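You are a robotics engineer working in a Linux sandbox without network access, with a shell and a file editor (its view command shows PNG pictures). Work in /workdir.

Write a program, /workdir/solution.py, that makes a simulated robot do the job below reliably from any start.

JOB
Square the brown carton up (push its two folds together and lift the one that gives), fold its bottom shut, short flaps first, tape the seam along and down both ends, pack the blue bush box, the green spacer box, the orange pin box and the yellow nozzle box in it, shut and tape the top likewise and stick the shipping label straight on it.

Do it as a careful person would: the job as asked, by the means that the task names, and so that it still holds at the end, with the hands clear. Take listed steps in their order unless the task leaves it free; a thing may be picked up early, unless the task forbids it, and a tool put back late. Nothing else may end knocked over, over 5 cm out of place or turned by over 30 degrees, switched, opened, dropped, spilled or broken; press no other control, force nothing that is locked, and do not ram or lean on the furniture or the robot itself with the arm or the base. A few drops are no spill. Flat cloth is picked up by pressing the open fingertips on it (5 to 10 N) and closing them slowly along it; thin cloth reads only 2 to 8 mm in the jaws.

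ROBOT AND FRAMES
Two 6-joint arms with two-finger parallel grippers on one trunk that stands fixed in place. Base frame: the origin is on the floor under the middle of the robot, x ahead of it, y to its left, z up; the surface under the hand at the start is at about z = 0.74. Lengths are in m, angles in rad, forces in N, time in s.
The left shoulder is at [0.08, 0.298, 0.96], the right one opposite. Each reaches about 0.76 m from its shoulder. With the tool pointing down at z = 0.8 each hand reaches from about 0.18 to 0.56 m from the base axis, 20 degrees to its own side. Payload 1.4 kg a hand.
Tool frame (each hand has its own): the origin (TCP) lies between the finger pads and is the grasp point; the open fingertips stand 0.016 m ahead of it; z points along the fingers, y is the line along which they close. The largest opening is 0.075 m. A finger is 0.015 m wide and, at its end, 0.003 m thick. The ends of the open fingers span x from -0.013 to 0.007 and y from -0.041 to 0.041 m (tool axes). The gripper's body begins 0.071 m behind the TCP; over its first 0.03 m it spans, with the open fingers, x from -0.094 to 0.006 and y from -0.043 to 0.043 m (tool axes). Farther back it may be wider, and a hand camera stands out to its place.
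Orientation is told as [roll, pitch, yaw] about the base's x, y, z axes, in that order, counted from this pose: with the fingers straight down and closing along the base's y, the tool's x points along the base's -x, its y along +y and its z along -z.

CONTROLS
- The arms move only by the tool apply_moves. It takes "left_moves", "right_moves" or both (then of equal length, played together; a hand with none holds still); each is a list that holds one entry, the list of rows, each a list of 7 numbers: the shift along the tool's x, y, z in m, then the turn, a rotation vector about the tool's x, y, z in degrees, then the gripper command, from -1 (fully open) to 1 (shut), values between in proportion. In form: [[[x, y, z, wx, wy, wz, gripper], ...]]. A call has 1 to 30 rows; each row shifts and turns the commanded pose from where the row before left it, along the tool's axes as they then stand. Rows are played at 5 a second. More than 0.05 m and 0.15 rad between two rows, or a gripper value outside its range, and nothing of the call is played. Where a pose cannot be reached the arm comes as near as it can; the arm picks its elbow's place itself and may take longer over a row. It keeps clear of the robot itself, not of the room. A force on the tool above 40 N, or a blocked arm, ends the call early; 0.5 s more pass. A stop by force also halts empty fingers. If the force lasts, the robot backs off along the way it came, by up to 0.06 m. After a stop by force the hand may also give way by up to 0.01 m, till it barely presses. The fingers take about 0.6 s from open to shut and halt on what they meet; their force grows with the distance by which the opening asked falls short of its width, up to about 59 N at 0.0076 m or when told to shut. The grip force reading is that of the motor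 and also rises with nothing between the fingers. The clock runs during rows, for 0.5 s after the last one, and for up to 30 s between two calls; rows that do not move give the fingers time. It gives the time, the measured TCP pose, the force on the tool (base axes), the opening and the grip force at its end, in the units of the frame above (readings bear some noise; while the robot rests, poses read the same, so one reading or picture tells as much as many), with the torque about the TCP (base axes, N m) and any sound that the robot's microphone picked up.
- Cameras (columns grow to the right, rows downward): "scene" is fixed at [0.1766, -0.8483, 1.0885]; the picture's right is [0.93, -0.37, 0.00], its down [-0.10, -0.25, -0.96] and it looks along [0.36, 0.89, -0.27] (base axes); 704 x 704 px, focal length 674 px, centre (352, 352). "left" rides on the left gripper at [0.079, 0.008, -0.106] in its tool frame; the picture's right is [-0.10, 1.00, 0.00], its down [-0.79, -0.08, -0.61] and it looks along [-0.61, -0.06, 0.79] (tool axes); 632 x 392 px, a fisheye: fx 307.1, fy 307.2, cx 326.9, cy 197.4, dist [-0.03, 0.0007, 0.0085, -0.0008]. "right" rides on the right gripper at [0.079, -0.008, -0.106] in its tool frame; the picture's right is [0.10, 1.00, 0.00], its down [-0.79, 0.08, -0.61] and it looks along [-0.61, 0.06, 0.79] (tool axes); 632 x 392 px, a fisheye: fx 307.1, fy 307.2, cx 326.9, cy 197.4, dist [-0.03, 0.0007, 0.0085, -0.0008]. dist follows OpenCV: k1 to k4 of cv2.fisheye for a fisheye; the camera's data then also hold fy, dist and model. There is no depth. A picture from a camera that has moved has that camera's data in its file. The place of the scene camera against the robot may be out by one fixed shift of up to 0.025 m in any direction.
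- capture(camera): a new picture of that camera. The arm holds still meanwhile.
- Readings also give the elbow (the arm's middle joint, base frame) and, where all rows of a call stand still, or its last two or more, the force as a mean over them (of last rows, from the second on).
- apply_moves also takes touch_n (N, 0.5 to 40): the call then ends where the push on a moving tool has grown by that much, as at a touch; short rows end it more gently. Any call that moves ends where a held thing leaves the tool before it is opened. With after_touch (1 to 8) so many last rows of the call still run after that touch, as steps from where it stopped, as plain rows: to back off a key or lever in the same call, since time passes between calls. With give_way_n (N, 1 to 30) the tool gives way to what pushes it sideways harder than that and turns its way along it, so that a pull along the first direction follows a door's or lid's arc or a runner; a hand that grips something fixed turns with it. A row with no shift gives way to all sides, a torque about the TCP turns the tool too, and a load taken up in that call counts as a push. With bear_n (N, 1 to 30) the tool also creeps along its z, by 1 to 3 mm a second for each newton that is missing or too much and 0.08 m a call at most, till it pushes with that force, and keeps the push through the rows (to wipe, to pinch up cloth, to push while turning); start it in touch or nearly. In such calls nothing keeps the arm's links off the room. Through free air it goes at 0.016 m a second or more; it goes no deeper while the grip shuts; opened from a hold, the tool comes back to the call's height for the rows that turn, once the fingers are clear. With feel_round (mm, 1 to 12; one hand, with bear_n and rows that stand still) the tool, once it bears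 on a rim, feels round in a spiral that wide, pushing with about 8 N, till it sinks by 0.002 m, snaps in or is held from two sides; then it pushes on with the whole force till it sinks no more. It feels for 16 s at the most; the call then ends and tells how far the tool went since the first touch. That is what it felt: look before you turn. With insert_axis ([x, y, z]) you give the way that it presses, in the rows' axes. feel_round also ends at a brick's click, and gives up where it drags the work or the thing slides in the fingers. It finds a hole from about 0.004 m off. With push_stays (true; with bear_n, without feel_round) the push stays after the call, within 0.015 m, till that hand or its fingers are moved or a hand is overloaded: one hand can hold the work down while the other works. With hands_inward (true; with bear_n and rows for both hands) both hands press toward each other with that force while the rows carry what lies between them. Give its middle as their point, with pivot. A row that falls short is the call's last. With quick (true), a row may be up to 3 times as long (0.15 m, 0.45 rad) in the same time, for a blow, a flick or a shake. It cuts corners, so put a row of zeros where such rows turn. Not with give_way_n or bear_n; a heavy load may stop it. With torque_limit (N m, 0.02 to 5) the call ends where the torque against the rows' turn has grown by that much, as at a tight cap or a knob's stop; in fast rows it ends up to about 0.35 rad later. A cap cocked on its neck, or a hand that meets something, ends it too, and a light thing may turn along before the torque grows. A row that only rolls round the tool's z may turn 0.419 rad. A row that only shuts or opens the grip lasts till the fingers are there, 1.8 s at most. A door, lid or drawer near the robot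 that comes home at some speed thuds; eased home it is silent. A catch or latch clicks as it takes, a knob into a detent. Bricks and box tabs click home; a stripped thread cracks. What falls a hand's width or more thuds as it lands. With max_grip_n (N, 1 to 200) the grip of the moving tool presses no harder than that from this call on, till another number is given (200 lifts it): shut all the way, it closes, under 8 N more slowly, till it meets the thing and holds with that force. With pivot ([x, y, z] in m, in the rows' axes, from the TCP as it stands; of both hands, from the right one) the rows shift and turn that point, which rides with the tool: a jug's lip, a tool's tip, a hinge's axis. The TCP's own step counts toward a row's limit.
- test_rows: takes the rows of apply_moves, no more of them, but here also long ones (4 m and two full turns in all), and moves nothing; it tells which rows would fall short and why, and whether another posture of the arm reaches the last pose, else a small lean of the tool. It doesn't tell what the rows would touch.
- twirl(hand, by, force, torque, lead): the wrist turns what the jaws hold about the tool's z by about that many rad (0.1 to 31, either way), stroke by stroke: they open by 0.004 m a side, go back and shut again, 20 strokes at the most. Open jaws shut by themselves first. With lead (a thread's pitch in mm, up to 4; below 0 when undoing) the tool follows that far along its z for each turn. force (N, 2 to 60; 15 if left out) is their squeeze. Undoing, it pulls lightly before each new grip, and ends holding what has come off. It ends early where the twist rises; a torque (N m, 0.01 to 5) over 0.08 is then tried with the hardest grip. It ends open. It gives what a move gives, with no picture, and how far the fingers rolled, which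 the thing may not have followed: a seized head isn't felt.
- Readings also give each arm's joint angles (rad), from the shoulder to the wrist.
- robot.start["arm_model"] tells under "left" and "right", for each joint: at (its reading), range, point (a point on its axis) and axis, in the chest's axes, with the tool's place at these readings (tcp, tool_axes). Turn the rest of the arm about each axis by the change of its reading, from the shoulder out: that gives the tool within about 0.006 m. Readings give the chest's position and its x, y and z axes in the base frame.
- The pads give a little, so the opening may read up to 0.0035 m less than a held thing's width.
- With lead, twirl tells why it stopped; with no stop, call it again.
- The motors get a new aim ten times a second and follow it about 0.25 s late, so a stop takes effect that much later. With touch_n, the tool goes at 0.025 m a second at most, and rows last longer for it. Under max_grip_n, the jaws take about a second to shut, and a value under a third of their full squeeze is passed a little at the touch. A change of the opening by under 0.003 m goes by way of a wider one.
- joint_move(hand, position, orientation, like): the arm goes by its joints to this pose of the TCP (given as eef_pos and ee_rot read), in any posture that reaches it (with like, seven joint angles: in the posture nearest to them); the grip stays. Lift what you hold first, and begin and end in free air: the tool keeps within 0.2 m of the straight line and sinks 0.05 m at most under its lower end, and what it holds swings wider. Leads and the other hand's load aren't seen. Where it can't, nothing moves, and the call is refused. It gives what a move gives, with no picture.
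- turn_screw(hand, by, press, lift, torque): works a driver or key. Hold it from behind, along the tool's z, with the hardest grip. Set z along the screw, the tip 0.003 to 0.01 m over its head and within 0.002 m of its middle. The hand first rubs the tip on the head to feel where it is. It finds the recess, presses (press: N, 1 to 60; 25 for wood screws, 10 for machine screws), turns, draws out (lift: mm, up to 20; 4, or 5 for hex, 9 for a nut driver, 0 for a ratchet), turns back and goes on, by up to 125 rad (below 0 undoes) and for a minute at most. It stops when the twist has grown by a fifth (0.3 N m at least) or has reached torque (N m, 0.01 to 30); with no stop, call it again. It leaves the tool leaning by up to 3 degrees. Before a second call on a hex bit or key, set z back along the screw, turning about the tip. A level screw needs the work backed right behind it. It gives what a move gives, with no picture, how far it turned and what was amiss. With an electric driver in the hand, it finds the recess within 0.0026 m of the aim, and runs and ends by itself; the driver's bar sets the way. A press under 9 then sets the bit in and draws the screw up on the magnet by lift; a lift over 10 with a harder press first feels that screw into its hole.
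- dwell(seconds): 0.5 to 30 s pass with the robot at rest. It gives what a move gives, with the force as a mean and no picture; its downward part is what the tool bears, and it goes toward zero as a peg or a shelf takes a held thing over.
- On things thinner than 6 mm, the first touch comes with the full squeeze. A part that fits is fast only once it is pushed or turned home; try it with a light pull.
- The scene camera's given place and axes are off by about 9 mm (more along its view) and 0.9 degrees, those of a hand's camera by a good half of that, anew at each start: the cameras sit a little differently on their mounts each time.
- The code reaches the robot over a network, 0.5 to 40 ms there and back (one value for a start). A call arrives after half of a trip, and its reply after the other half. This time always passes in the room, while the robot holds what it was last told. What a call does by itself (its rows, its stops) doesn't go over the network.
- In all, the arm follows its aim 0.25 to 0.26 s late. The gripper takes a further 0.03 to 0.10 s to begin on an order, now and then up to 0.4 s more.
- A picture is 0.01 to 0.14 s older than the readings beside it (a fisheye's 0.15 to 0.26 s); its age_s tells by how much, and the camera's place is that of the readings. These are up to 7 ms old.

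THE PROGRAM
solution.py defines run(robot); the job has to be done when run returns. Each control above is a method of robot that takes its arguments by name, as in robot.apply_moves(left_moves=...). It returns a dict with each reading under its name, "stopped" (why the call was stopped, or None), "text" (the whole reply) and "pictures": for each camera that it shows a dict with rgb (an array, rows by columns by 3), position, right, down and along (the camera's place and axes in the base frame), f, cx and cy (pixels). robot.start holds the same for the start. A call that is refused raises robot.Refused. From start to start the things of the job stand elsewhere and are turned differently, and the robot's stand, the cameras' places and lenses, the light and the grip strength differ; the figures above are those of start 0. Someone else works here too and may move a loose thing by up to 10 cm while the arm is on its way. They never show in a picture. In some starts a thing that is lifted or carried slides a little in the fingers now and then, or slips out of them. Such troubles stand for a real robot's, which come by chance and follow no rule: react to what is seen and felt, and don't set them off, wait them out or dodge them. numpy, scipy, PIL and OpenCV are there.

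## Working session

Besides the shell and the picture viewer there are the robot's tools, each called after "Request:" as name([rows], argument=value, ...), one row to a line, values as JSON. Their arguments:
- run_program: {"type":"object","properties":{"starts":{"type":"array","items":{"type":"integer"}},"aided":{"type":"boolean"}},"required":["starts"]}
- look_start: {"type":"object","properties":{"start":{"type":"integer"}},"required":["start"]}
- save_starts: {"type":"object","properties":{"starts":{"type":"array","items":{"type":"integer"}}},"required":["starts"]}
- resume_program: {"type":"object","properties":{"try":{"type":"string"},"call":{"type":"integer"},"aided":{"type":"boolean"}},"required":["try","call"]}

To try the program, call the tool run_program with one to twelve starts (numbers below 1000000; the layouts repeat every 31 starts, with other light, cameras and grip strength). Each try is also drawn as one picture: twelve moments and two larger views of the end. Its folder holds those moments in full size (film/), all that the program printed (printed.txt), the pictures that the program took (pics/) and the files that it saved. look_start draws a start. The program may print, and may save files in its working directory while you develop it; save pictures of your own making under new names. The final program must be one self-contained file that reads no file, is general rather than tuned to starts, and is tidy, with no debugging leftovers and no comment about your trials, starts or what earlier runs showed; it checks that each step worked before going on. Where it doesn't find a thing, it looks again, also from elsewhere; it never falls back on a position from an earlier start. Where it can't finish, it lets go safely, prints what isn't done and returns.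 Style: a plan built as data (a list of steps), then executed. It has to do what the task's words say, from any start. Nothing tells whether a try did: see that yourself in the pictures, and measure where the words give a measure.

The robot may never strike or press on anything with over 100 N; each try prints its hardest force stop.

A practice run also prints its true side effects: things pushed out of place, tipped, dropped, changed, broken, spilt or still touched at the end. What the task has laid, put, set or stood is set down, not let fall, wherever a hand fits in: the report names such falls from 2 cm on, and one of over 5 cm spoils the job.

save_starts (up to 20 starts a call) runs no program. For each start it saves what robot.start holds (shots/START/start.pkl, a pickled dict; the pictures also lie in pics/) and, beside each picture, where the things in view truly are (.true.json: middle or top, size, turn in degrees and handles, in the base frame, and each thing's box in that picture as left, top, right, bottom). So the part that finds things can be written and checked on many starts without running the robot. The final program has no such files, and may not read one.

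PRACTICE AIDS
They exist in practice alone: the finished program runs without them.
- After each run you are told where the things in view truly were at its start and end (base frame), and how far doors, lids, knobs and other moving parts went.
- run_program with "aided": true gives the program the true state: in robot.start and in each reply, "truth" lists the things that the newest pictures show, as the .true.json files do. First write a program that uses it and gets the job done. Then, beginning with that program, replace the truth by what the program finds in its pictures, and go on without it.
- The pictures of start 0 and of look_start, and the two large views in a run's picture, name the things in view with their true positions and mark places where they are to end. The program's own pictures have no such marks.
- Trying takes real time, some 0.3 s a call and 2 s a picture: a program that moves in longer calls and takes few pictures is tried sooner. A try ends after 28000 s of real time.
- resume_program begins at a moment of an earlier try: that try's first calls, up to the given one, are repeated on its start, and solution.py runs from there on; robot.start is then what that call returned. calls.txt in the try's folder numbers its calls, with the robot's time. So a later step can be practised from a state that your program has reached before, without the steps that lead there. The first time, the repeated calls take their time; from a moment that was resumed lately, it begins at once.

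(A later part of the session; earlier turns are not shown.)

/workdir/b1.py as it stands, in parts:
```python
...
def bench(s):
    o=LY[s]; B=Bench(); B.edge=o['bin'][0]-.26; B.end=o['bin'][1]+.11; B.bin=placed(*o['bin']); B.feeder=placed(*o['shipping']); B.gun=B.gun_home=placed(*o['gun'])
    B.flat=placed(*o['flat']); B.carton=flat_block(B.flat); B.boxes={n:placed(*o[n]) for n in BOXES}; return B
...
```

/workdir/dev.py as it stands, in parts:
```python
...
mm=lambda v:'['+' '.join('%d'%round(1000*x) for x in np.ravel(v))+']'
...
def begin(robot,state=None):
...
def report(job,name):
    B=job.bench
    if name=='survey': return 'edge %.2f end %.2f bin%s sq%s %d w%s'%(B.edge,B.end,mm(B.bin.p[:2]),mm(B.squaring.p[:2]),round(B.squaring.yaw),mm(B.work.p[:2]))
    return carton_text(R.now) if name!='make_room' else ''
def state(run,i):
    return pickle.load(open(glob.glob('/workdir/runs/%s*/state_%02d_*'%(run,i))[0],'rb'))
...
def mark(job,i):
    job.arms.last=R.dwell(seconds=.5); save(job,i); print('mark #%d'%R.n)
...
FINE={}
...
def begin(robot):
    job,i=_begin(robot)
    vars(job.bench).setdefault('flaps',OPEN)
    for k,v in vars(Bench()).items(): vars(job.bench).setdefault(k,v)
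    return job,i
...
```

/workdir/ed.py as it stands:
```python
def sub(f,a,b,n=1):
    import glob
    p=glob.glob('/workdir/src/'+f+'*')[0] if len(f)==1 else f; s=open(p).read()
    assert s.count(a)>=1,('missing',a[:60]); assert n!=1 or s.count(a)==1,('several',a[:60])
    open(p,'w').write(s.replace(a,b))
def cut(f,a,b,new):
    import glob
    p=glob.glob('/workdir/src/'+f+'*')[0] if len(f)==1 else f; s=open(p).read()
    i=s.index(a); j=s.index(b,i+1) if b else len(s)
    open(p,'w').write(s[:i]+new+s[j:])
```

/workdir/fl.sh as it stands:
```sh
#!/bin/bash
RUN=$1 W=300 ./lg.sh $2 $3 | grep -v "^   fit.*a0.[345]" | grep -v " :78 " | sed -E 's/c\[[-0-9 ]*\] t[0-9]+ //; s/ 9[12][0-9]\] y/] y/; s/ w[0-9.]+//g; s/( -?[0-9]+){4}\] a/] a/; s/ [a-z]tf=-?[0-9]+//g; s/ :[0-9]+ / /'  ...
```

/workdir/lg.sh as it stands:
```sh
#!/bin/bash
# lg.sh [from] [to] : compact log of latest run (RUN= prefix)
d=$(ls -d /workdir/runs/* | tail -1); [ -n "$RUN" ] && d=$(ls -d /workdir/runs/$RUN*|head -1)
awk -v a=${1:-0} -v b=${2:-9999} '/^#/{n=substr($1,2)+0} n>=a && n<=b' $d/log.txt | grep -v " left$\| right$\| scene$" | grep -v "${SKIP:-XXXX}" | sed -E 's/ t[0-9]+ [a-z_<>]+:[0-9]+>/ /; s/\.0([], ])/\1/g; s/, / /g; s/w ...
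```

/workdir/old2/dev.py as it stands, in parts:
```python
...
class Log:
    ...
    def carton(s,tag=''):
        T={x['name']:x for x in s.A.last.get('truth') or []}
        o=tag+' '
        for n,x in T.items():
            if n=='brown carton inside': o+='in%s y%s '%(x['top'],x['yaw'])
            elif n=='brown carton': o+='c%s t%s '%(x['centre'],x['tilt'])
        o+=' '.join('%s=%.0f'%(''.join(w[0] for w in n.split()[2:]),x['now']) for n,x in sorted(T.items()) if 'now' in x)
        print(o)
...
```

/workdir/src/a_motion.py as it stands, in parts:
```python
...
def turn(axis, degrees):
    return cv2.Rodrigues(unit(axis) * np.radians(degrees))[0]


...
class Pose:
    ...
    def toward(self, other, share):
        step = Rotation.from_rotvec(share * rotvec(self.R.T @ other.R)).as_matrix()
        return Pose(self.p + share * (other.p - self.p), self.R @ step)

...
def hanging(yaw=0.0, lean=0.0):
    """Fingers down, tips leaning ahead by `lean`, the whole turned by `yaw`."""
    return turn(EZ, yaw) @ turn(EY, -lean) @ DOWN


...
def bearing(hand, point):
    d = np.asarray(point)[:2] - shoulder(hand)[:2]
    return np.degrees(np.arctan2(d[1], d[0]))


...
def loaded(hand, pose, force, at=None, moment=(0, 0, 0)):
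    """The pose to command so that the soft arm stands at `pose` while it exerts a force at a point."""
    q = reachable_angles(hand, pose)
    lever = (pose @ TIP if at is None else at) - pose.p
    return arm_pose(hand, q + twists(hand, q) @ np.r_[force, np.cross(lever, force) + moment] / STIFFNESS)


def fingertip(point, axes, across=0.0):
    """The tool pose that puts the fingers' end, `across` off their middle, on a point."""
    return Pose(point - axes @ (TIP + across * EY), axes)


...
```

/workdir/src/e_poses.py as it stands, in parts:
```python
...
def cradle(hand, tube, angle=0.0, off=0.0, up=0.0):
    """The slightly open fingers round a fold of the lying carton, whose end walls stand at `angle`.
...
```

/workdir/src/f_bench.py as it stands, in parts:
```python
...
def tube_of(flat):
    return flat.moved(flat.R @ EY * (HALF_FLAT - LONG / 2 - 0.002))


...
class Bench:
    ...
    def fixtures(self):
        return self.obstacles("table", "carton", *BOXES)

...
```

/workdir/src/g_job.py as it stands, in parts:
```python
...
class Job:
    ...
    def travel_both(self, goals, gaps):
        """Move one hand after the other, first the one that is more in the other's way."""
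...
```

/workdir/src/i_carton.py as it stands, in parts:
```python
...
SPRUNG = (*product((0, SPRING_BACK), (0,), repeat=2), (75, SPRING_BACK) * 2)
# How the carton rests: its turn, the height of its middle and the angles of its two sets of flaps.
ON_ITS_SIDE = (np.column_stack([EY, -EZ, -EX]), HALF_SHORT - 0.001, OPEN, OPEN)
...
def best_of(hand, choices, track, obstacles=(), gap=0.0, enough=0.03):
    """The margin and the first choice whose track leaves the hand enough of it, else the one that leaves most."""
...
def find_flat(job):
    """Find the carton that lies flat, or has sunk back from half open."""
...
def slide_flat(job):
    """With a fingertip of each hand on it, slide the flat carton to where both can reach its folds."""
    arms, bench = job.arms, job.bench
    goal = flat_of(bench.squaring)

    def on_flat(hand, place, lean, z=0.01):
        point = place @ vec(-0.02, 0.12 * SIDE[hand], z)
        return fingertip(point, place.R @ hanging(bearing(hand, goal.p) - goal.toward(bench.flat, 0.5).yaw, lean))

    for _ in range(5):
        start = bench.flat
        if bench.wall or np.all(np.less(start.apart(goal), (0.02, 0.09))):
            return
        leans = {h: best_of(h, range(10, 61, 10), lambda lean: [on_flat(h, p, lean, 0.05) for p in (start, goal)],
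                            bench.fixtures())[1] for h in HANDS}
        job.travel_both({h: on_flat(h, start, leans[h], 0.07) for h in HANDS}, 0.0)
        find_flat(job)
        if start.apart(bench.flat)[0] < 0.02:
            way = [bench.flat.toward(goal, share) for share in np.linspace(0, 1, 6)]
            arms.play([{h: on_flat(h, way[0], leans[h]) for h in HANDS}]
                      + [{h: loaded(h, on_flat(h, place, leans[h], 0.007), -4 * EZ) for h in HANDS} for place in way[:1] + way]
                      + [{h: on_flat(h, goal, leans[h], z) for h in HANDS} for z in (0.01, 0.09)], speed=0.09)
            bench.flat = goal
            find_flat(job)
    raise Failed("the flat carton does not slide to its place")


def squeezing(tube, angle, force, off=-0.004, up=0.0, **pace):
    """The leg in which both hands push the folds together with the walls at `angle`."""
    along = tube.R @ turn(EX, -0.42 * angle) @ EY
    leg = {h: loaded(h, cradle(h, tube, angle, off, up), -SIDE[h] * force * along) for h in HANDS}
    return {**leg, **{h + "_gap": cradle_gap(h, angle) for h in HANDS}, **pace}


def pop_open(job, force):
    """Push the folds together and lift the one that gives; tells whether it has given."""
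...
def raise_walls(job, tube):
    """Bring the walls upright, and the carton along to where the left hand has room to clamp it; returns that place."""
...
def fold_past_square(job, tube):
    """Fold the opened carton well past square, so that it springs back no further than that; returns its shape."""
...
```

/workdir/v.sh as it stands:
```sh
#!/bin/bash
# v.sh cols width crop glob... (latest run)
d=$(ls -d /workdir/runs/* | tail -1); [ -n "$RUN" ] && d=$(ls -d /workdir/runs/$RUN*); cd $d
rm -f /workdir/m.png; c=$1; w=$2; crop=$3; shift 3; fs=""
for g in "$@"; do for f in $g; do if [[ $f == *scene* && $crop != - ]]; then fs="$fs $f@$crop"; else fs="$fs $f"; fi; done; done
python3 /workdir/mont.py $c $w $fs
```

```bash
cd /workdir && sed -n 1,62p src/k_tape.py; sed -n 1,82p src/f_bench.py; python3 -c "
from dev import *
for r in ('092_start17','092_start19','092_start55'):
    j=state(r,2)[0]; print(report(j,'survey'), mm(j.bench.gun.p), j.bench.gun.yaw)
"; ls runs/092_start19/pics | tail -8; RUN=092_start19 ./v.sh 2 640 - 'o08[6-8]*'
```

```text
PLAIN_GRIP = Pose((0.035, 0, -0.008), hanging(0, 30))
TAPING_GRIP = Pose((0.04, 0, -0.008), hanging(180, -11))
GUN_WEIGHT, GUN_MIDDLE = 5.0 * EZ, vec(0.1, 0.01, 0)
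GUN_GAP = 0.05
GUN_BALLS = np.vstack([chain((-0.045, 0, 0, 0.016), (0.06, 0, 0, 0.016), 5),
                       [(*(HUB + turn(EZ, a) @ vec(0.033, 0, 0)), 0.026) for a in range(0, 360, 45)],
                       *(chain((0.185, 0, z, 0.013), (*ROLLER[:2], z, 0.013), 3) for z in (-0.013, 0.013))])
ROLLER_RADIUS = 0.012
FEELING = 2.5
END, TOP = HALF_LONG + ROLLER_RADIUS, 2 * BOARD + ROLLER_RADIUS

# The roller's way: along the seam, height, the gun's tilt, and its push along the seam and upward.
UP_FAR_END = ((END + 0.03, 0.03, 10, 0, 0), (END + 0.025, -0.041, 3, 0, 0), (END + 0.008, -0.041, 3, 0, 0),
              *((END, z, 3, -5, 0) for z in (-0.041, -0.041, -0.036, -0.025, -0.014, -0.003, 0.007)),
              (END + 0.005, 0.011, 3, 0, 0), (END, TOP + 0.015, 10, 0, 0))
FAR_HALF = ((0.119, TOP + 0.012, 15, 0, 0), *((u, TOP, 15, 0, -6) for u in (0.119, 0.115, *np.linspace(0.11, 0.03, 6))))
NEAR_HALF = tuple((u, TOP, tilt, 0, -6) for u, tilt in np.linspace((0.015, 17), (-0.115, 45), 9))
DOWN_NEAR_END = ((-0.125, TOP + 0.012, 48, 0, 0), (-END - 0.028, TOP + 0.004, 52, 0, 0), (-END - 0.028, -0.014, 55, 0, 0),
                 (-END - 0.016, -0.016, 55, 0, 0), (-END, -0.016, 55, FEELING, 0),
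                 *(dab for z in (-0.016, -0.011, -0.022, -0.031, -0.04) for dab in
                   ((-END - 0.005, z, 55, 0, 0), (-END, z, 55, 5, 0))))
TEAR_OFF = ((-END - 0.02, -0.05, 50, 0, 0), (-END - 0.05, -0.01, 20, 0, 0), (-END - 0.03, 0.09, 20, 0, 0))
SEAM = ([(vec(u, 0, 2 * BOARD), EZ) for u in np.linspace(-0.11, 0.11, 12)]
        + [(vec(end * HALF_LONG, 0, z), end * EX) for end in (-1, 1) for z in (-0.008, -0.023, -0.038)])


def gun_frame(place, lift=0.0):
    return place.moved((GUN_HEIGHT + lift) * EZ)


def bearing_gun(gun, grip, push=(0, 0, 0)):
    """What to command so that the gun stands at its pose while its roller pushes."""
    return loaded("right", gun @ grip, GUN_WEIGHT + push, gun @ ROLLER, np.cross(gun.R @ (GUN_MIDDLE - ROLLER), GUN_WEIGHT))


def gun_on(carton, along, z, tilt):
    """The gun with its roller over the seam, the handle leading toward the near end by `tilt`."""
    R = turn(EY, -tilt) @ np.column_stack([-EZ, EX, -EY])
    return carton @ Pose(vec(along, 0, z) - R @ ROLLER, R)


def holds_gun(job):
    return 0.014 < job.arms.width("right") < 0.028


def gun_rest(bench):
    """A place near the gun's own where it can be taken the way round that taping needs."""
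    obstacles = bench.obstacles("gun", "handle", "table", "carton") + [standing_block(bench.work, 0.035)]
    home = bench.gun_home

    def merit(place):
        gun = gun_frame(place)
        reach = min(joint_room("right", (gun @ grip).moved(z * EZ)) for grip in (PLAIN_GRIP, TAPING_GRIP) for z in (0, 0.06))
        room = min(thing.clearance(carried(gun, GUN_BALLS)) for thing in obstacles)
        shift, angle = home.apart(place)
        return min(reach, 0.2) + 5 * min(room, 0.03, place.p[0] - bench.edge) - 0.5 * shift - 0.03 * angle

    return max((placed(home.p[0] + x, home.p[1] + y, home.yaw + angle) for angle in range(0, 91, 10)
                for x in (0, -0.03, 0.03) for y in (0, -0.04, -0.08, 0.04)), key=merit)



class Block:
    """A cuboid to keep clear of."""

    def __init__(self, pose, bounds):
        self.pose, self.bounds = pose, vec(*bounds)
        self.local = pose.inv()

    def clearance(self, balls):
        at = self.local @ balls[:, :3]
        beyond = np.maximum(self.bounds[::2] - at, at - self.bounds[1::2])
        return np.min(np.linalg.norm(np.maximum(beyond, 0), axis=1) + np.minimum(beyond.max(1), 0) - balls[:, 3])

    def rim(self):
        """Points round its sides, as balls without size."""
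        corners = rectangle(*self.bounds[:5])
        points = np.linspace(corners, np.roll(corners, 1, 0), 4, endpoint=False).reshape(-1, 3) + 0.005 * EZ
        return np.c_[self.pose @ points, np.zeros(len(points))]


def box_block(place, size):
    return Block(place, (*box_area(size), 0, size[2]))


def block_round(shape):
    corners = shape.place.inv() @ shape.build(shape.values)
    return Block(shape.place, np.c_[corners.min(0) - 0.003, corners.max(0) + 0.003].ravel())


def flat_block(place):
    return Block(place, (-HALF_TUBE, HALF_TUBE, -HALF_FLAT, HALF_FLAT, 0, 0.012))


def standing_block(place, spare=0.0, height=0.19):
    return Block(placed(*place.p[:2], place.yaw), (*grown(box_area((2 * HALF_LONG, 2 * HALF_SHORT)), spare), 0, height))


def tube_of(flat):
    return flat.moved(flat.R @ EY * (HALF_FLAT - LONG / 2 - 0.002))


def flat_of(tube):
    return tube.moved(tube.p - tube_of(tube).p)


class Bench:
    """What is known of the table and the things on it, and where there is room."""

    def __init__(self):
        self.edge = self.end = None
        self.bin = self.feeder = self.gun = self.gun_home = self.gun_taken = self.flat = None
        self.boxes, self.sizes, self.label_up = {}, dict(BOXES), dict.fromkeys(BOXES, True)
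        self.carton = self.standing = self.flaps = None
        self.bottom_down, self.wall, self.shear = False, 0.0, 0.0
        self.squaring = self.work = None

    def stand(self, place, flaps):
        """Note where the carton stands (the middle of its upper opening, x along it) and its upper flaps' angles."""
        self.standing, self.flaps = place, flaps
        self.carton = standing_block(place, 0.004, place.p[2] + max(0.015, FLAP * cos(min(flaps))) + 0.004 - TABLE)

    def named(self):
        found = {"table": Block(Pose(), (self.edge, 1.5, -1, 1, 0, TABLE - 0.003)),
                 "stand": Block(Pose(), (-0.3, 0.165, -0.445, 0.445, 0, 0.868)),
                 "mast": Block(Pose(), (-0.07, 0, -0.03, 0.03, 0.8, 1.8)),
                 "board": Block(Pose((self.edge + 0.455, 0, TABLE), turn(EY, 25)), (0, 0.1, -0.6, 0.3, 0, 0.4)),
                 "bin": Block(self.bin, BIN), "feeder": Block(self.feeder, FEEDER),
                 "label": Block(self.feeder, (*LABEL, FEEDER[5] - 0.01, FEEDER[5])),
                 "rolls": Block(placed(*self.gun_home.p[:2], 0), (-0.06, 0.22, -0.3, -0.1, 0, 0.05)),
                 "gun": self.gun and Block(self.gun, (HUB[0] - 0.05, 0.19, -0.045, 0.08, 0, 0.058)),
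                 "handle": self.gun and Block(self.gun, (HANDLE[0], 0.25, -0.04, 0.01, 0, 0.05)),
                 "carton": self.carton}
        found.update({name: box_block(place, self.sizes[name]) for name, place in self.boxes.items()})
        return found

    def obstacles(self, *skip):
        return [thing for name, thing in self.named().items() if thing and name not in skip]

    def fixtures(self):
        return self.obstacles("table", "carton", *BOXES)

edge 0.21 end 0.37 bin[465 269] sq[370 -220] -14 w[410 -120] [343 -676 740] 5.122684992041842
edge 0.26 end 0.37 bin[525 263] sq[390 -120] 0 w[410 -120] [435 -677 740] 6.454239938006423
edge 0.35 end 0.37 bin[612 266] sq[466 -140] 0 w[456 -80] [583 -658 740] 5.9456894542950485
097_scene.json
097_scene.png
099_left.json
099_left.png
100_right.json
100_right.png
101_scene.json
101_scene.png
```

View /workdir/m.png

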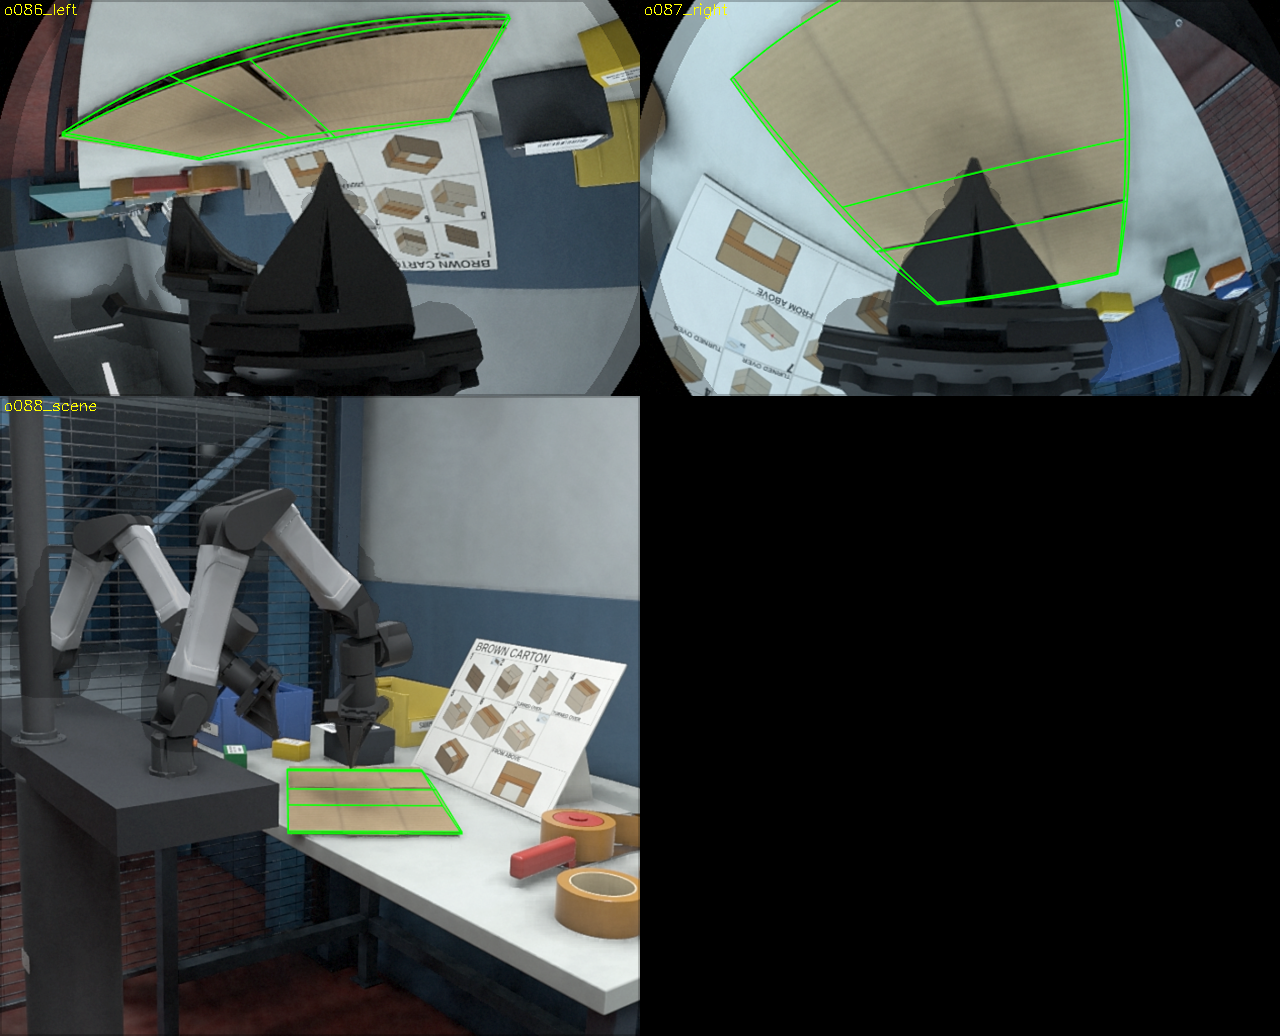

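```bash
cd /workdir && S='s/\|([lr]) \[([-0-9 ]*)\]/\1\2/g'; for d in runs/07[6-9]* runs/08[0-3]* runs/089* runs/092*; do r=$(basename $d); grep "pop_open" $d/log.txt | sed -E "$S; s/ t[0-9]+ [a-z_]+:[0-9]+>pop_open:[0-9]+//; s/ w[0-9.]+//g; s/c\[[-0-9 ]*\] //; s/ [a-z]{3}=-?[0-9]+//g; s/^/${r/start/} /"; done | cut -c1-120; sed -n 63,100p src/k_tape.py; grep -A8 "^def margin" src/*.py | cut -d- -f2-
```

```text
076_13 #57 l398 -103 774 F[3 5 7] r340 -442 899 F[-2 -9 5] t0 in[335 -213 828] y-101.0 rw=48
076_17 #68 l412 -118 782 F[-2 10 10] r332 -438 894 F[-1 -6 0] t0 in[346 -202 829] y-104.0 rw=45
076_21 #51 l389 -14 781 F[0 9 11] r361 -345 892 F[2 -9 0] t1 in[339 -116 830] y-95.0 rw=45
076_3 #37 l437 -11 775 F[3 7 11] r372 -337 892 F[1 -10 0] t3 in[381 -91 835] y-101.0 rw=37
076_4 #57 l392 -8 766 F[2 9 5] r398 -360 892 F[0 -14 9] t0 in[349 -136 828] y-90.0 rw=47
078_13 #57 l412 -107 775 F[5 6 8] r322 -440 897 F[-5 -10 6] t0 in[337 -209 828] y-106.0 rw=48
078_17 #68 l394 -114 774 F[-2 8 8] r338 -444 896 F[-2 -10 5] t0 in[340 -214 828] y-101.0 rw=48
078_21 #51 l394 -28 780 F[0 8 10] r362 -368 890 F[2 -8 0] t4 in[344 -119 837] y-95.0 rw=33
078_22 #83 l458 -42 781 F[0 9 12] r455 -370 890 F[-3 -6 0] t0 in[420 -142 829] y-92.0 rw=46
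078_3 #37 l438 -8 772 F[4 8 11] r372 -327 896 F[1 -9 2] t0 in[377 -102 828] y-102.0 rw=49
078_4 #57 l395 -6 766 F[2 9 6] r392 -358 890 F[0 -13 8] t0 in[350 -133 828] y-91.0 rw=46
080_35 #57 l390 -6 766 F[-1 8 5] r397 -359 891 F[-1 -13 9] t0 in[353 -134 828] y-90.0 rw=47
080_37 #68 l394 -9 763 F[0 10 10] r389 -376 893 F[-2 -16 13] t0 in[349 -144 828] y-90.0 rw=47
080_46 #60 l410 -23 772 F[2 10 11] r399 -356 890 F[1 -9 2] t0 in[365 -134 828] y-93.0 rw=46
080_52 #57 l393 -35 782 F[0 9 13] r355 -361 896 F[1 -7 0] t1 in[340 -133 830] y-97.0 rw=45
080_53 #83 l456 -44 780 F[-2 9 12] r455 -372 892 F[4 -10 1] t0 in[419 -147 828] y-91.0 rw=48
080_55 #92 l473 -41 777 F[-2 2 0] r471 -356 908 F[5 -3 0] t0 in[435 -185 828] y-89.0 rw=2
080_55 #93 l472 -32 822 F[1 0 -1] r481 -452 830 F[-1 1 0] t0 in[435 -185 828] y-89.0 rw=2
080_55 #111 l475 -38 777 F[-3 2 1] r462 -354 906 F[3 -2 0] t0 in[434 -182 828] y-91.0 rw=2
080_55 #112 l474 -29 821 F[-6 3 0] r473 -448 830 F[-1 2 0] t0 in[434 -182 828] y-91.0 rw=2
080_55 #130 l475 -40 775 F[5 -3 -2] r462 -359 906 F[1 -1 0] t0 in[433 -190 828] y-91.0 rw=2
080_55 #131 l477 -32 822 F[0 0 -2] r472 -452 829 F[1 1 -2] t0 in[433 -190 828] y-91.0 rw=2
080_55 #149 l472 -39 777 F[-2 0 0] r463 -355 907 F[4 -4 -1] t0 in[433 -186 828] y-90.0 rw=2
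080_55 #150 l470 -30 823 F[-1 0 -1] r477 -449 830 F[-2 1 -2] t0 in[433 -186 828] y-90.0 rw=2
082_46 #60 l412 -27 777 F[-1 9 11] r400 -354 893 F[2 -8 0] t0 in[366 -133 829] y-93.0 rw=46
082_46 #71 l414 34 781 F[2 10 17] r404 -294 889 F[3 -10 -1] t1 in[369 -63 831] y-93.0 rw=42
082_46 #101 l406 -1 762 F[1 0 1] r398 -302 900 F[2 -1 0] t0 in[363 -146 828] y-93.0 rw=2
082_46 #133 l410 -28 764 F[-2 1 1] r394 -326 902 F[3 -1 -1] t0 in[361 -177 828] y-94.0 rw=2
082_46 #165 l411 -16 763 F[2 10 10] r393 -361 885 F[-2 -17 11] t0 in[363 -135 828] y-93.0 rw=41
083_35 #57 l402 -9 772 F[0 9 8] r392 -354 896 F[-1 -8 4] t0 in[356 -130 828] y-92.0 rw=48
083_36 #57 l464 -45 770 F[-1 8 8] r450 -391 898 F[3 -9 4] t0 in[415 -164 828] y-92.0 rw=49
083_37 #77 l397 -2 764 F[4 6 3] r384 -366 897 F[0 -12 10] t0 in[351 -138 828] y-91.0 rw=49
083_45 #48 l410 -5 777 F[0 9 9] r403 -363 897 F[2 -11 5] t0 in[368 -129 828] y-90.0 rw=48
083_46 #57 l405 -20 773 F[0 8 10] r400 -349 897 F[3 -9 4] t0 in[360 -134 828] y-92.0 rw=49
083_53 #83 l462 -42 779 F[-3 8 6] r453 -372 893 F[3 -8 1] t0 in[424 -147 828] y-94.0 rw=49
083_55 #92 l476 -36 781 F[-1 8 7] r469 -381 899 F[5 -7 0] t0 in[439 -148 828] y-90.0 rw=49
083_57 #67 l472 -14 774 F[-1 7 7] r451 -355 893 F[2 -9 4] t0 in[425 -127 828] y-93.0 rw=48
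089_36 #57 l461 -43 770 F[-2 8 7] r453 -389 899 F[2 -8 3] t0 in[415 -163 828] y-91.0 rw=49
089_46 #57 l411 -23 773 F[3 8 8] r398 -352 896 F[2 -10 4] t0 in[364 -136 828] y-93.0 rw=48
089_57 #70 l469 -19 770 F[0 0 0] r455 -339 901 F[2 -2 0] t0 in[423 -102 828] y-92.0 rw=2
089_57 #90 l470 11 772 F[-3 8 8] r450 -329 895 F[1 -8 3] t0 in[422 -104 828] y-93.0 rw=49
092_13 #57 l419 -106 779 F[2 6 5] r321 -432 899 F[-1 -10 6] t0 in[344 -204 828] y-108.0 rw=49
092_17 #68 l425 -117 781 F[2 5 5] r326 -439 895 F[-1 -10 1] t14 in[371 -153 856] y-107.0 rw=7
092_17 #104 l413 -114 778 F[2 -2 0] r316 -412 907 F[1 -2 -1] t0 in[352 -172 828] y-108.0 rw=2
092_17 #124 l416 -108 783 F[-2 7 7] r316 -428 896 F[-1 -10 0] t11 in[360 -155 849] y-108.0 rw=18
092_17 #160 l410 -112 778 F[5 -4 -2] r313 -410 906 F[2 -3 0] t0 in[347 -165 828] y-108.0 rw=2
092_17 #180 l408 -109 777 F[2 -1 -1] r312 -408 906 F[1 -2 0] t0 in[346 -162 828] y-108.0 rw=2
092_17 #200 l413 -110 778 F[2 -1 0] r309 -407 906 F[1 -3 0] t0 in[345 -176 828] y-109.0 rw=2
092_21 #51 l391 -33 783 F[0 10 11] r352 -358 894 F[1 -9 0] t1 in[339 -130 830] y-98.0 rw=45
092_29 #77 l452 -54 778 F[2 8 11] r438 -400 894 F[3 -9 0] t0 in[405 -169 829] y-92.0 rw=47
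092_36 #57 l462 -46 771 F[1 7 9] r448 -392 897 F[2 -9 1] t0 in[415 -164 828] y-92.0 rw=48
092_37 #77 l398 -4 764 F[4 7 5] r382 -369 895 F[1 -13 8] t0 in[349 -138 828] y-91.0 rw=48
092_55 #104 l474 -35 778 F[0 7 7] r475 -379 900 F[2 -10 4] t0 in[436 -151 828] y-89.0 rw=51

def take_gun(job, grip):
    arms, bench = job.arms, job.bench
    for _ in range(5):
        planned = bench.gun
        if grip is TAPING_GRIP and joint_room("right", gun_frame(planned) @ grip) < 0.05:
            shift_gun(job, gun_rest(bench))
            continue
        job.travel("right", backed_off(gun_frame(planned) @ grip, 0.09), GUN_GAP)
        bench.gun = job.find("gun", "right", planned)
        gun = gun_frame(bench.gun)
        if np.all(np.less(arms.aim("right").apart(backed_off(gun @ grip, 0.09)), (0.02, 0.15))):
            if not arms.go("right", backed_off(gun @ grip, 0.05), gun @ grip, speed=0.1):
                arms.play([{"right_gap": 0.0, "rows": 5}], max_grip_n=200)
            if holds_gun(job):
                arms.go("right", *(bearing_gun(gun.moved(z * EZ), grip) for z in (0, 0.012)), speed=0.08)
            if holds_gun(job):
                bench.gun_taken, bench.gun, job.loads["right"] = (bench.gun, grip), None, carried(grip.inv(), GUN_BALLS)
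                return bench.gun_taken[0]
            arms.play([{"right_gap": GUN_GAP, "rows": 3}, {"right": backed_off(gun @ grip, 0.07)}])
    raise Failed("the tape gun cannot be taken")


def lay_gun(job, place, grip):
    """Lower the gun, which hangs over its place, and let go."""
    arms, pose = job.arms, gun_frame(place) @ grip
    arms.go("right", bearing_gun(gun_frame(place, 0.015), grip), speed=0.1)
    arms.go("right", bearing_gun(gun_frame(place), grip), pose, touch_n=12)
    arms.play([{"right_gap": GUN_GAP, "rows": 4}, {"right": backed_off(pose, 0.09)}], speed=0.1)
    job.bench.gun, job.loads["right"] = place, None


def shift_gun(job, place):
    take_gun(job, PLAIN_GRIP)
    lay_gun(job, place, PLAIN_GRIP)


def return_gun(job):
src/f_bench.py:def margin(hand, pose, gap, obstacles):
    """The lesser of the clearance and the room in the joints, a radian counting as 0.1 m."""
    return min(0.1 * joint_room(hand, pose), clearance(hand, pose, gap, obstacles))
```

```bash
cd /workdir && cat > solution.py <<'EOF'
import sys; sys.path.insert(0,'/workdir')
from dev import *
def run(robot):
    job,i=begin(robot); bench=job.bench
    slide_flat(job)
    job.travel_both({h: cradle(h, tube_of(bench.flat), bench.wall, 0.007, 0.05) for h in HANDS}, WIDE_CRADLE)
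    find_flat(job); mark(job,2)
    FINE['pop_open']='left right'
    pop_open(job,18)
EOF
```

```text
(no output)
```

Request:
resume_program(try="092_start17", call=53, aided=true)

```text
start 17: the program crashed; ended at 112 s after 0 calls; force stops 0; side effects: pk notes is still touched; picture: runs/093_start17/film.png
truly, at the start (base frame, m): brown carton middle [0.448, -0.19, 0.742], turned -62.0 degrees; blue bush box middle [0.32, 0.007, 0.759], turned -47.0 degrees; brown carton inside top [0.409, -0.211, 0.828], turned -62.0 degrees; green spacer box middle [0.341, 0.112, 0.757], turned -100.0 degrees; orange pin box middle [0.432, 0.05, 0.755], turned -172.0 degrees; yellow nozzle box middle [0.633, -0.106, 0.758], turned 93.0 degrees; shipping label middle [0.55, 0.047, 0.815], turned -77.0 degrees; brown carton left bottom flap middle [0.352, -0.202, 0.749], turned to 0.0 degrees (shut 90.0, open 0.0); brown carton front bottom flap middle [0.365, -0.235, 0.742], turned to 0.0 degrees (shut 90.0, open 0.0); notes bin middle [0.47, 0.265, 0.802], turned -90.0 degrees; brown carton left wall middle [0.431, -0.159, 0.749], turned to 2.0 degrees (shut 90.0, open 0.0); brown carton back bottom flap middle [0.446, -0.384, 0.752], turned to 0.0 degrees (shut 90.0, open 0.0); brown carton right bottom flap middle [0.466, -0.414, 0.745], turned to -0.0 degrees (shut 90.0, open 0.0); brown carton back wall middle [0.528, -0.34, 0.752], turned to 178.0 degrees (shut 90.0, open 0.0); brown carton left top flap middle [0.511, -0.117, 0.749], turned to 0.0 degrees (shut 90.0, open 0.0); brown carton right wall middle [0.545, -0.371, 0.745], turned to 2.0 degrees (shut 90.0, open 0.0)
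truly, at the end (base frame, m): brown carton middle [0.448, -0.19, 0.742], turned -62.0 degrees; blue bush box middle [0.267, 0.331, 0.759], turned -151.0 degrees; brown carton inside top [0.409, -0.211, 0.828], turned -62.0 degrees; green spacer box middle [0.341, 0.112, 0.757], turned -100.0 degrees; orange pin box middle [0.259, 0.23, 0.755], turned -151.0 degrees; yellow nozzle box middle [0.438, 0.104, 0.758], turned 58.0 degrees; shipping label middle [0.55, 0.047, 0.815], turned -77.0 degrees; notes bin middle [0.47, 0.265, 0.802], turned -90.0 degrees; label feeder middle [0.575, 0.053, 0.777], turned -77.0 degrees; brown carton left top flap middle [0.511, -0.117, 0.749], turned to 0.0 degrees (shut 90.0, open 0.0); brown carton left wall middle [0.431, -0.159, 0.749], turned to 2.0 degrees (shut 90.0, open 0.0); brown carton front top flap middle [0.531, -0.146, 0.742], turned to 0.0 degrees (shut 90.0, open 0.0); brown carton front bottom flap middle [0.365, -0.235, 0.742], turned to 0.0 degrees (shut 90.0, open 0.0); brown carton left bottom flap middle [0.352, -0.202, 0.749], turned to 0.0 degrees (shut 90.0, open 0.0); brown carton back bottom flap middle [0.446, -0.384, 0.752], turned to 0.0 degrees (shut 90.0, open 0.0); brown carton right bottom flap middle [0.466, -0.414, 0.745], turned to -0.0 degrees (shut 90.0, open 0.0)
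truly, parts that move: brown carton left bottom flap turns from 90 (shut) to 0 (open) degrees: 0 at the start, 0 to 0 on the way, 0 at the end; brown carton front bottom flap turns from 90 (shut) to 0 (open) degrees: 0 at the start, 0 to 0 on the way, 0 at the end; brown carton left wall turns from 90 (shut) to 0 (open) degrees: 2 at the start, 2 to 2 on the way, 2 at the end; brown carton back bottom flap turns from 90 (shut) to 0 (open) degrees: 0 at the start, 0 to 0 on the way, 0 at the end; brown carton right bottom flap turns from 90 (shut) to 0 (open) degrees: -0 at the start, -0 to -0 on the way, -0 at the end; brown carton back wall turns from 90 (shut) to 0 (open) degrees: 178 at the start, 178 to 178 on the way, 178 at the end; brown carton left top flap turns from 90 (shut) to 0 (open) degrees: 0 at the start, 0 to 0 on the way, 0 at the end; brown carton right wall turns from 90 (shut) to 0 (open) degrees: 2 at the start, 2 to 2 on the way, 2 at the end
Traceback (most recent call last):
  File "solution.py", line 4, in run
    job,i=begin(robot); bench=job.bench
          ~~~~~^^^^^^^
  File "/workdir/dev.py", line 131, in begin
    job,i=_begin(robot)
          ~~~~~~^^^^^^^
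  File "/workdir/dev.py", line 79, in begin
    x=pickle.load(open(f,'rb')); e=sum(np.abs(vec(*x[0].arms.last[h+'_eef_pos'])-robot.start[h+'_eef_pos']).sum() for h in HANDS)+.002*abs(float(f.split('_')[-1][:-3])-robot.start['t'])
EOFError: Ran out of input
```

```bash
cd /workdir && S='s/\|([lr]) \[([-0-9 ]*)\]/\1\2/g'; grep "pop_open" runs/093_start17/log.txt | grep -v " left$\| right$" | sed -E "$S; s/ t[0-9]+ [a-z_]+:[0-9]+>pop_open:[0-9]+//; s/ in\[[-0-9 ]*\]//" | cut -c1-150; ls runs/093_start17/o*left*
```

```text
ls: cannot access 'runs/093_start17/o*left*': No such file or directory
```

```bash
cd /workdir && df -h . | tail -1; du -sh runs; find runs -name 'state_*.pk' -size 0 | head; find runs -name 'state_*.pk' -size 0 | wc -l;  W=150 ./fl.sh 092_start17 42 54
```

```text
/dev/vda        252G   15G   67G  18% /
13G	runs
runs/068_start1/state_03_58_104.7.pk
1
#42 |l [269 223 820] F[0 -1 -1] in[409 -211 828] y-62 rw=2
   fit yellow [641 -107] [5] a0.86 n72
#46 |l [633 -122 793] F[-6 5 1] in[409 -211 828] y-62 rw=2
#47 |l [633 -122 792] F[-4 3 0] in[409 -211 828] y-62 rw=2
#48 |l [616 -111 824] F[5 -3 -4] in[409 -211 828] y-62 rw=2
#50 |l [432 99 797] F[-1 1 -1] in[409 -211 828] y-62 
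#51 |l [438 94 787] F[-2 1 5] in[409 -211 828] y-62 
#52 |l [414 109 831] F[3 -1 -3] in[409 -211 828] y-62 
#53 t112 in[409 -211 828] y-62 
== 2 square the carton up
```

```bash
cd /workdir && rm runs/068_start1/state_03_58_104.7.pk; ls runs/093_start17/film | tail -4; python3 -c "
import cv2
im=cv2.imread('runs/093_start17/film.png'); print(im.shape); h=im.shape[0]; w=im.shape[1]
c=im[int(h*.62):]; cv2.imwrite('m.png',cv2.resize(c,None,fx=1200/w,fy=1200/w,interpolation=cv2.INTER_AREA))"
```

```text
08_91s.png
09_96s.png
10_112s.png
11_112s.png
(1000, 1280, 3)
```

View /workdir/m.png

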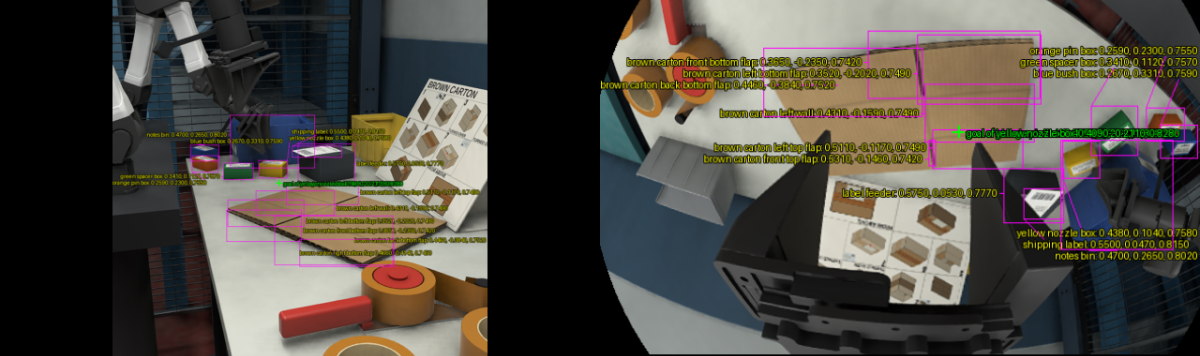

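Request:
resume_program(try="092_start17", call=53, aided=true)

```text
start 17: the program ran to its end; ended at 145 s after 45 calls; force stops 0; side effects: none; picture: runs/094_start17/film.png
truly, at the start (base frame, m): brown carton middle [0.448, -0.19, 0.742], turned -62.0 degrees; blue bush box middle [0.32, 0.007, 0.759], turned -47.0 degrees; brown carton inside top [0.409, -0.211, 0.828], turned -62.0 degrees; green spacer box middle [0.341, 0.112, 0.757], turned -100.0 degrees; orange pin box middle [0.432, 0.05, 0.755], turned -172.0 degrees; yellow nozzle box middle [0.633, -0.106, 0.758], turned 93.0 degrees; shipping label middle [0.55, 0.047, 0.815], turned -77.0 degrees; brown carton left bottom flap middle [0.352, -0.202, 0.749], turned to 0.0 degrees (shut 90.0, open 0.0); brown carton front bottom flap middle [0.365, -0.235, 0.742], turned to 0.0 degrees (shut 90.0, open 0.0); notes bin middle [0.47, 0.265, 0.802], turned -90.0 degrees; brown carton left wall middle [0.431, -0.159, 0.749], turned to 2.0 degrees (shut 90.0, open 0.0); brown carton back bottom flap middle [0.446, -0.384, 0.752], turned to 0.0 degrees (shut 90.0, open 0.0); brown carton right bottom flap middle [0.466, -0.414, 0.745], turned to -0.0 degrees (shut 90.0, open 0.0); brown carton back wall middle [0.528, -0.34, 0.752], turned to 178.0 degrees (shut 90.0, open 0.0); brown carton left top flap middle [0.511, -0.117, 0.749], turned to 0.0 degrees (shut 90.0, open 0.0); brown carton right wall middle [0.545, -0.371, 0.745], turned to 2.0 degrees (shut 90.0, open 0.0)
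truly, at the end (base frame, m): brown carton middle [0.402, -0.19, 0.742], turned -109.0 degrees; blue bush box middle [0.267, 0.331, 0.759], turned -151.0 degrees; brown carton inside top [0.36, -0.176, 0.828], turned -109.0 degrees; green spacer box middle [0.341, 0.112, 0.757], turned -100.0 degrees; orange pin box middle [0.259, 0.23, 0.755], turned -151.0 degrees; yellow nozzle box middle [0.438, 0.104, 0.758], turned 58.0 degrees; shipping label middle [0.55, 0.047, 0.815], turned -77.0 degrees; brown carton left wall middle [0.413, -0.157, 0.749], turned to 2.0 degrees (shut 90.0, open 0.0); brown carton left bottom flap middle [0.328, -0.128, 0.749], turned to -0.5 degrees (shut 90.0, open 0.0); brown carton left top flap middle [0.499, -0.185, 0.749], turned to 0.1 degrees (shut 90.0, open 0.0); brown carton front bottom flap middle [0.313, -0.16, 0.742], turned to 0.9 degrees (shut 90.0, open 0.0); brown carton front top flap middle [0.491, -0.22, 0.742], turned to 0.2 degrees (shut 90.0, open 0.0); brown carton right wall middle [0.337, -0.385, 0.745], turned to 2.0 degrees (shut 90.0, open 0.0); brown carton back wall middle [0.348, -0.351, 0.752], turned to 178.0 degrees (shut 90.0, open 0.0); brown carton right bottom flap middle [0.252, -0.356, 0.745], turned to 0.3 degrees (shut 90.0, open 0.0); brown carton right top flap middle [0.422, -0.413, 0.745], turned to -0.0 degrees (shut 90.0, open 0.0)
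truly, parts that move: brown carton left bottom flap turns from 90 (shut) to 0 (open) degrees: 0 at the start, -0.5 to 0 on the way, -0.5 at the end; brown carton front bottom flap turns from 90 (shut) to 0 (open) degrees: 0 at the start, 0 to 0.9 on the way, 0.9 at the end; brown carton left wall turns from 90 (shut) to 0 (open) degrees: 2 at the start, 2 to 21.5 on the way, 2 at the end; brown carton back bottom flap turns from 90 (shut) to 0 (open) degrees: 0 at the start, 0 to 0 on the way, 0 at the end; brown carton right bottom flap turns from 90 (shut) to 0 (open) degrees: -0 at the start, -0 to 0.5 on the way, 0.3 at the end; brown carton back wall turns from 90 (shut) to 0 (open) degrees: 178 at the start, 158.5 to 178 on the way, 178 at the end; brown carton left top flap turns from 90 (shut) to 0 (open) degrees: 0 at the start, 0 to 0.1 on the way, 0.1 at the end; brown carton right wall turns from 90 (shut) to 0 (open) degrees: 2 at the start, 2 to 21.5 on the way, 2 at the end
from 092_start17/state_02_53_112.1.pk 0.0005
mark #68
```

```bash
cd /workdir && S='s/\|([lr]) \[([-0-9 ]*)\]/\1\2/g'; grep "pop_open" runs/094_start17/log.txt | grep -v " left$\| right$" | sed -E "$S; s/ t[0-9]+ [a-z_]+:[0-9]+>pop_open:[0-9]+//; s/ in\[[-0-9 ]*\]//" | cut -c1-150; ls runs/094_start17/o*left*
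```

```text
#69 l420 -115 766 F[0 -1 1] w26.0 r309 -508 767 F[-2 1 1] w26.0 c[387 -223 742] t0 y-105.0 rw=2
#72 l417 -123 767 F[5 -2 4] w13.8 r311 -501 767 F[0 -3 6] w13.8 c[388 -223 743] t0 y-106.0 rw=2
#75 l416 -127 768 F[8 1 2] w14.6 r312 -498 768 F[-3 -6 4] w14.6 c[388 -223 742] t0 y-106.0 rw=2
#78 l417 -125 770 F[10 3 -2] w14.8 r310 -497 777 F[-4 -6 0] w14.8 c[388 -222 743] t1 y-106.0 rw=4
#81 l418 -126 771 F[11 9 -1] w15.3 r308 -493 786 F[-4 -16 -1] w15.3 c[388 -221 743] t1 y-107.0 rw=7
#84 l418 -124 771 F[9 8 -3] w15.1 r307 -491 805 F[-3 -13 1] w15.1 c[388 -221 743] t1 y-107.0 rw=13
#87 l420 -121 772 F[9 8 -3] w15.1 r306 -486 828 F[-2 -14 2] w14.8 c[388 -222 744] t1 y-107.0 rw=22
#90 l413 -132 788 F[0 -1 0] w2.1 r316 -450 871 F[1 -3 0] w32.0 c[402 -190 742] t0 y-109.0 rw=2
#93 l416 -127 784 F[-5 4 1] w2.1 r320 -440 890 F[2 -2 1] w32.0 c[402 -190 742] t0 y-109.0 rw=2
#96 l418 -122 779 F[-5 5 2] w2.1 r325 -420 908 F[1 -1 0] w32.0 c[402 -190 742] t0 y-109.0 rw=2
runs/094_start17/o056_left.png
runs/094_start17/o060_left.png
runs/094_start17/o065_left.png
runs/094_start17/o070_left.png
runs/094_start17/o073_left.png
runs/094_start17/o076_left.png
runs/094_start17/o079_left.png
runs/094_start17/o082_left.png
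runs/094_start17/o085_left.png
runs/094_start17/o088_left.png
runs/094_start17/o091_left.png
runs/094_start17/o094_left.png
runs/094_start17/o097_left.png
```

```bash
cd /workdir && cat > e.py <<'EOF'
from ed import *
cut('i','def squeezing','    return {**leg, **{h + "_gap"','''def squeezing(tube, angle, force, off=-0.004, up=0.0, **pace):
    """The leg in which both hands push the folds together with the walls at `angle`.

    The left one also bears down, so that it does not slide up the rising wall."""
    pushes = {"left": -force * vec(0, 1, np.interp(angle, (7, 14, 32, 55), (0.15, 0.45, 0.65, -0.2))),
              "right": force * turn(EX, -0.42 * angle) @ EY}
    leg = {h: loaded(h, cradle(h, tube, angle, off, up), tube.R @ pushes[h]) for h in HANDS}
''')
cut('i','    def on_flat(hand','    for _ in range(5):','''    def on_flat(hand, place, style, z=0.01):
        lean, (x, y) = style
        return place @ fingertip(vec(x, y * SIDE[hand], z), hanging(bearing(hand, goal.p) - goal.toward(bench.flat, 0.5).yaw, lean))

''')
cut('i','        leans = {h: best_of(h, range(10, 61, 10)','        job.travel_both({h: on_flat','''        styles = {h: best_of(h, SLIDING_STYLES, lambda style: [on_flat(h, p, style, z) for p, z in ((start, 0.05), (goal, 0.01))],
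                             bench.fixtures(), enough=0.015)[1] for h in HANDS}
''')
sub('i','leans[h]','styles[h]',0)
sub('i','# How the carton rests','''# The hand's lean and the fingertip's spot on the flat carton. The pads grip it up to about 35 degrees of lean.
SLIDING_STYLES = tuple(product((10, 20, 28, 34, 40), ((-0.02, 0.12), (-0.03, 0.17), (-0.09, 0.17))))
# How the carton rests''')
EOF
python3 e.py; cat > solution.py <<'EOF'
import sys; sys.path.insert(0,'/workdir')
from dev import *
def run(robot):
    job,i=begin(robot); bench=job.bench
    FINE['pop_open']='scene'
    print(pop_open(job,18))
    tube=raise_walls(job, tube_of(bench.flat)); fold_past_square(job,tube)
EOF
```

```text
(no output)
```

Request:
resume_program(try="094_start17", call=68, aided=true)

```text
start 17: the program ran to its end; ended at 173 s after 33 calls; force stops 0; side effects: none; picture: runs/095_start17/film.png
truly, at the start (base frame, m): brown carton middle [0.448, -0.19, 0.742], turned -62.0 degrees; blue bush box middle [0.32, 0.007, 0.759], turned -47.0 degrees; brown carton inside top [0.409, -0.211, 0.828], turned -62.0 degrees; green spacer box middle [0.341, 0.112, 0.757], turned -100.0 degrees; orange pin box middle [0.432, 0.05, 0.755], turned -172.0 degrees; yellow nozzle box middle [0.633, -0.106, 0.758], turned 93.0 degrees; shipping label middle [0.55, 0.047, 0.815], turned -77.0 degrees; brown carton left bottom flap middle [0.352, -0.202, 0.749], turned to 0.0 degrees (shut 90.0, open 0.0); brown carton front bottom flap middle [0.365, -0.235, 0.742], turned to 0.0 degrees (shut 90.0, open 0.0); notes bin middle [0.47, 0.265, 0.802], turned -90.0 degrees; brown carton left wall middle [0.431, -0.159, 0.749], turned to 2.0 degrees (shut 90.0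, open 0.0); brown carton back bottom flap middle [0.446, -0.384, 0.752], turned to 0.0 degrees (shut 90.0, open 0.0); brown carton right bottom flap middle [0.466, -0.414, 0.745], turned to -0.0 degrees (shut 90.0, open 0.0); brown carton back wall middle [0.528, -0.34, 0.752], turned to 178.0 degrees (shut 90.0, open 0.0); brown carton left top flap middle [0.511, -0.117, 0.749], turned to 0.0 degrees (shut 90.0, open 0.0); brown carton right wall middle [0.545, -0.371, 0.745], turned to 2.0 degrees (shut 90.0, open 0.0)
truly, at the end (base frame, m): brown carton middle [0.372, -0.278, 0.742], turned -106.0 degrees; blue bush box middle [0.267, 0.331, 0.759], turned -151.0 degrees; green spacer box middle [0.341, 0.112, 0.757], turned -100.0 degrees; orange pin box middle [0.259, 0.23, 0.755], turned -151.0 degrees; yellow nozzle box middle [0.438, 0.104, 0.758], turned 58.0 degrees; shipping label middle [0.55, 0.047, 0.815], turned -77.0 degrees; brown carton back bottom flap middle [0.28, -0.259, 0.915], turned to 0.0 degrees (shut 90.0, open 0.0); brown carton back wall middle [0.371, -0.285, 0.915], turned to 92.4 degrees (shut 90.0, open 0.0); brown carton left bottom flap middle [0.319, -0.139, 0.829], turned to 0.0 degrees (shut 90.0, open 0.0); brown carton left wall middle [0.405, -0.164, 0.829], turned to 87.6 degrees (shut 90.0, open 0.0); brown carton right bottom flap middle [0.251, -0.373, 0.828], turned to 0.1 degrees (shut 90.0, open 0.0); brown carton back top flap middle [0.461, -0.311, 0.915], turned to 0.0 degrees (shut 90.0, open 0.0); brown carton right wall middle [0.338, -0.399, 0.829], turned to 87.6 degrees (shut 90.0, open 0.0); brown carton left top flap middle [0.492, -0.189, 0.829], turned to 0.0 degrees (shut 90.0, open 0.0); label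 feeder middle [0.575, 0.053, 0.777], turned -77.0 degrees; brown carton front bottom flap middle [0.282, -0.252, 0.742], turned to 0.2 degrees (shut 90.0, open 0.0)
truly, parts that move: brown carton left bottom flap turns from 90 (shut) to 0 (open) degrees: 0 at the start, 0 to 0 on the way, 0 at the end; brown carton front bottom flap turns from 90 (shut) to 0 (open) degrees: 0 at the start, 0 to 0.2 on the way, 0.2 at the end; brown carton left wall turns from 90 (shut) to 0 (open) degrees: 2 at the start, 2 to 135 on the way, 87.6 at the end; brown carton back bottom flap turns from 90 (shut) to 0 (open) degrees: 0 at the start, 0 to 0 on the way, 0 at the end; brown carton right bottom flap turns from 90 (shut) to 0 (open) degrees: -0 at the start, -0 to 0.1 on the way, 0.1 at the end; brown carton back wall turns from 90 (shut) to 0 (open) degrees: 178 at the start, 45 to 178 on the way, 92.4 at the end; brown carton left top flap turns from 90 (shut) to 0 (open) degrees: 0 at the start, 0 to 0 on the way, 0 at the end; brown carton right wall turns from 90 (shut) to 0 (open) degrees: 2 at the start, 2 to 135 on the way, 87.6 at the end
from 094_start17/state_02_68_132.1.pk 0.0006
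True
```

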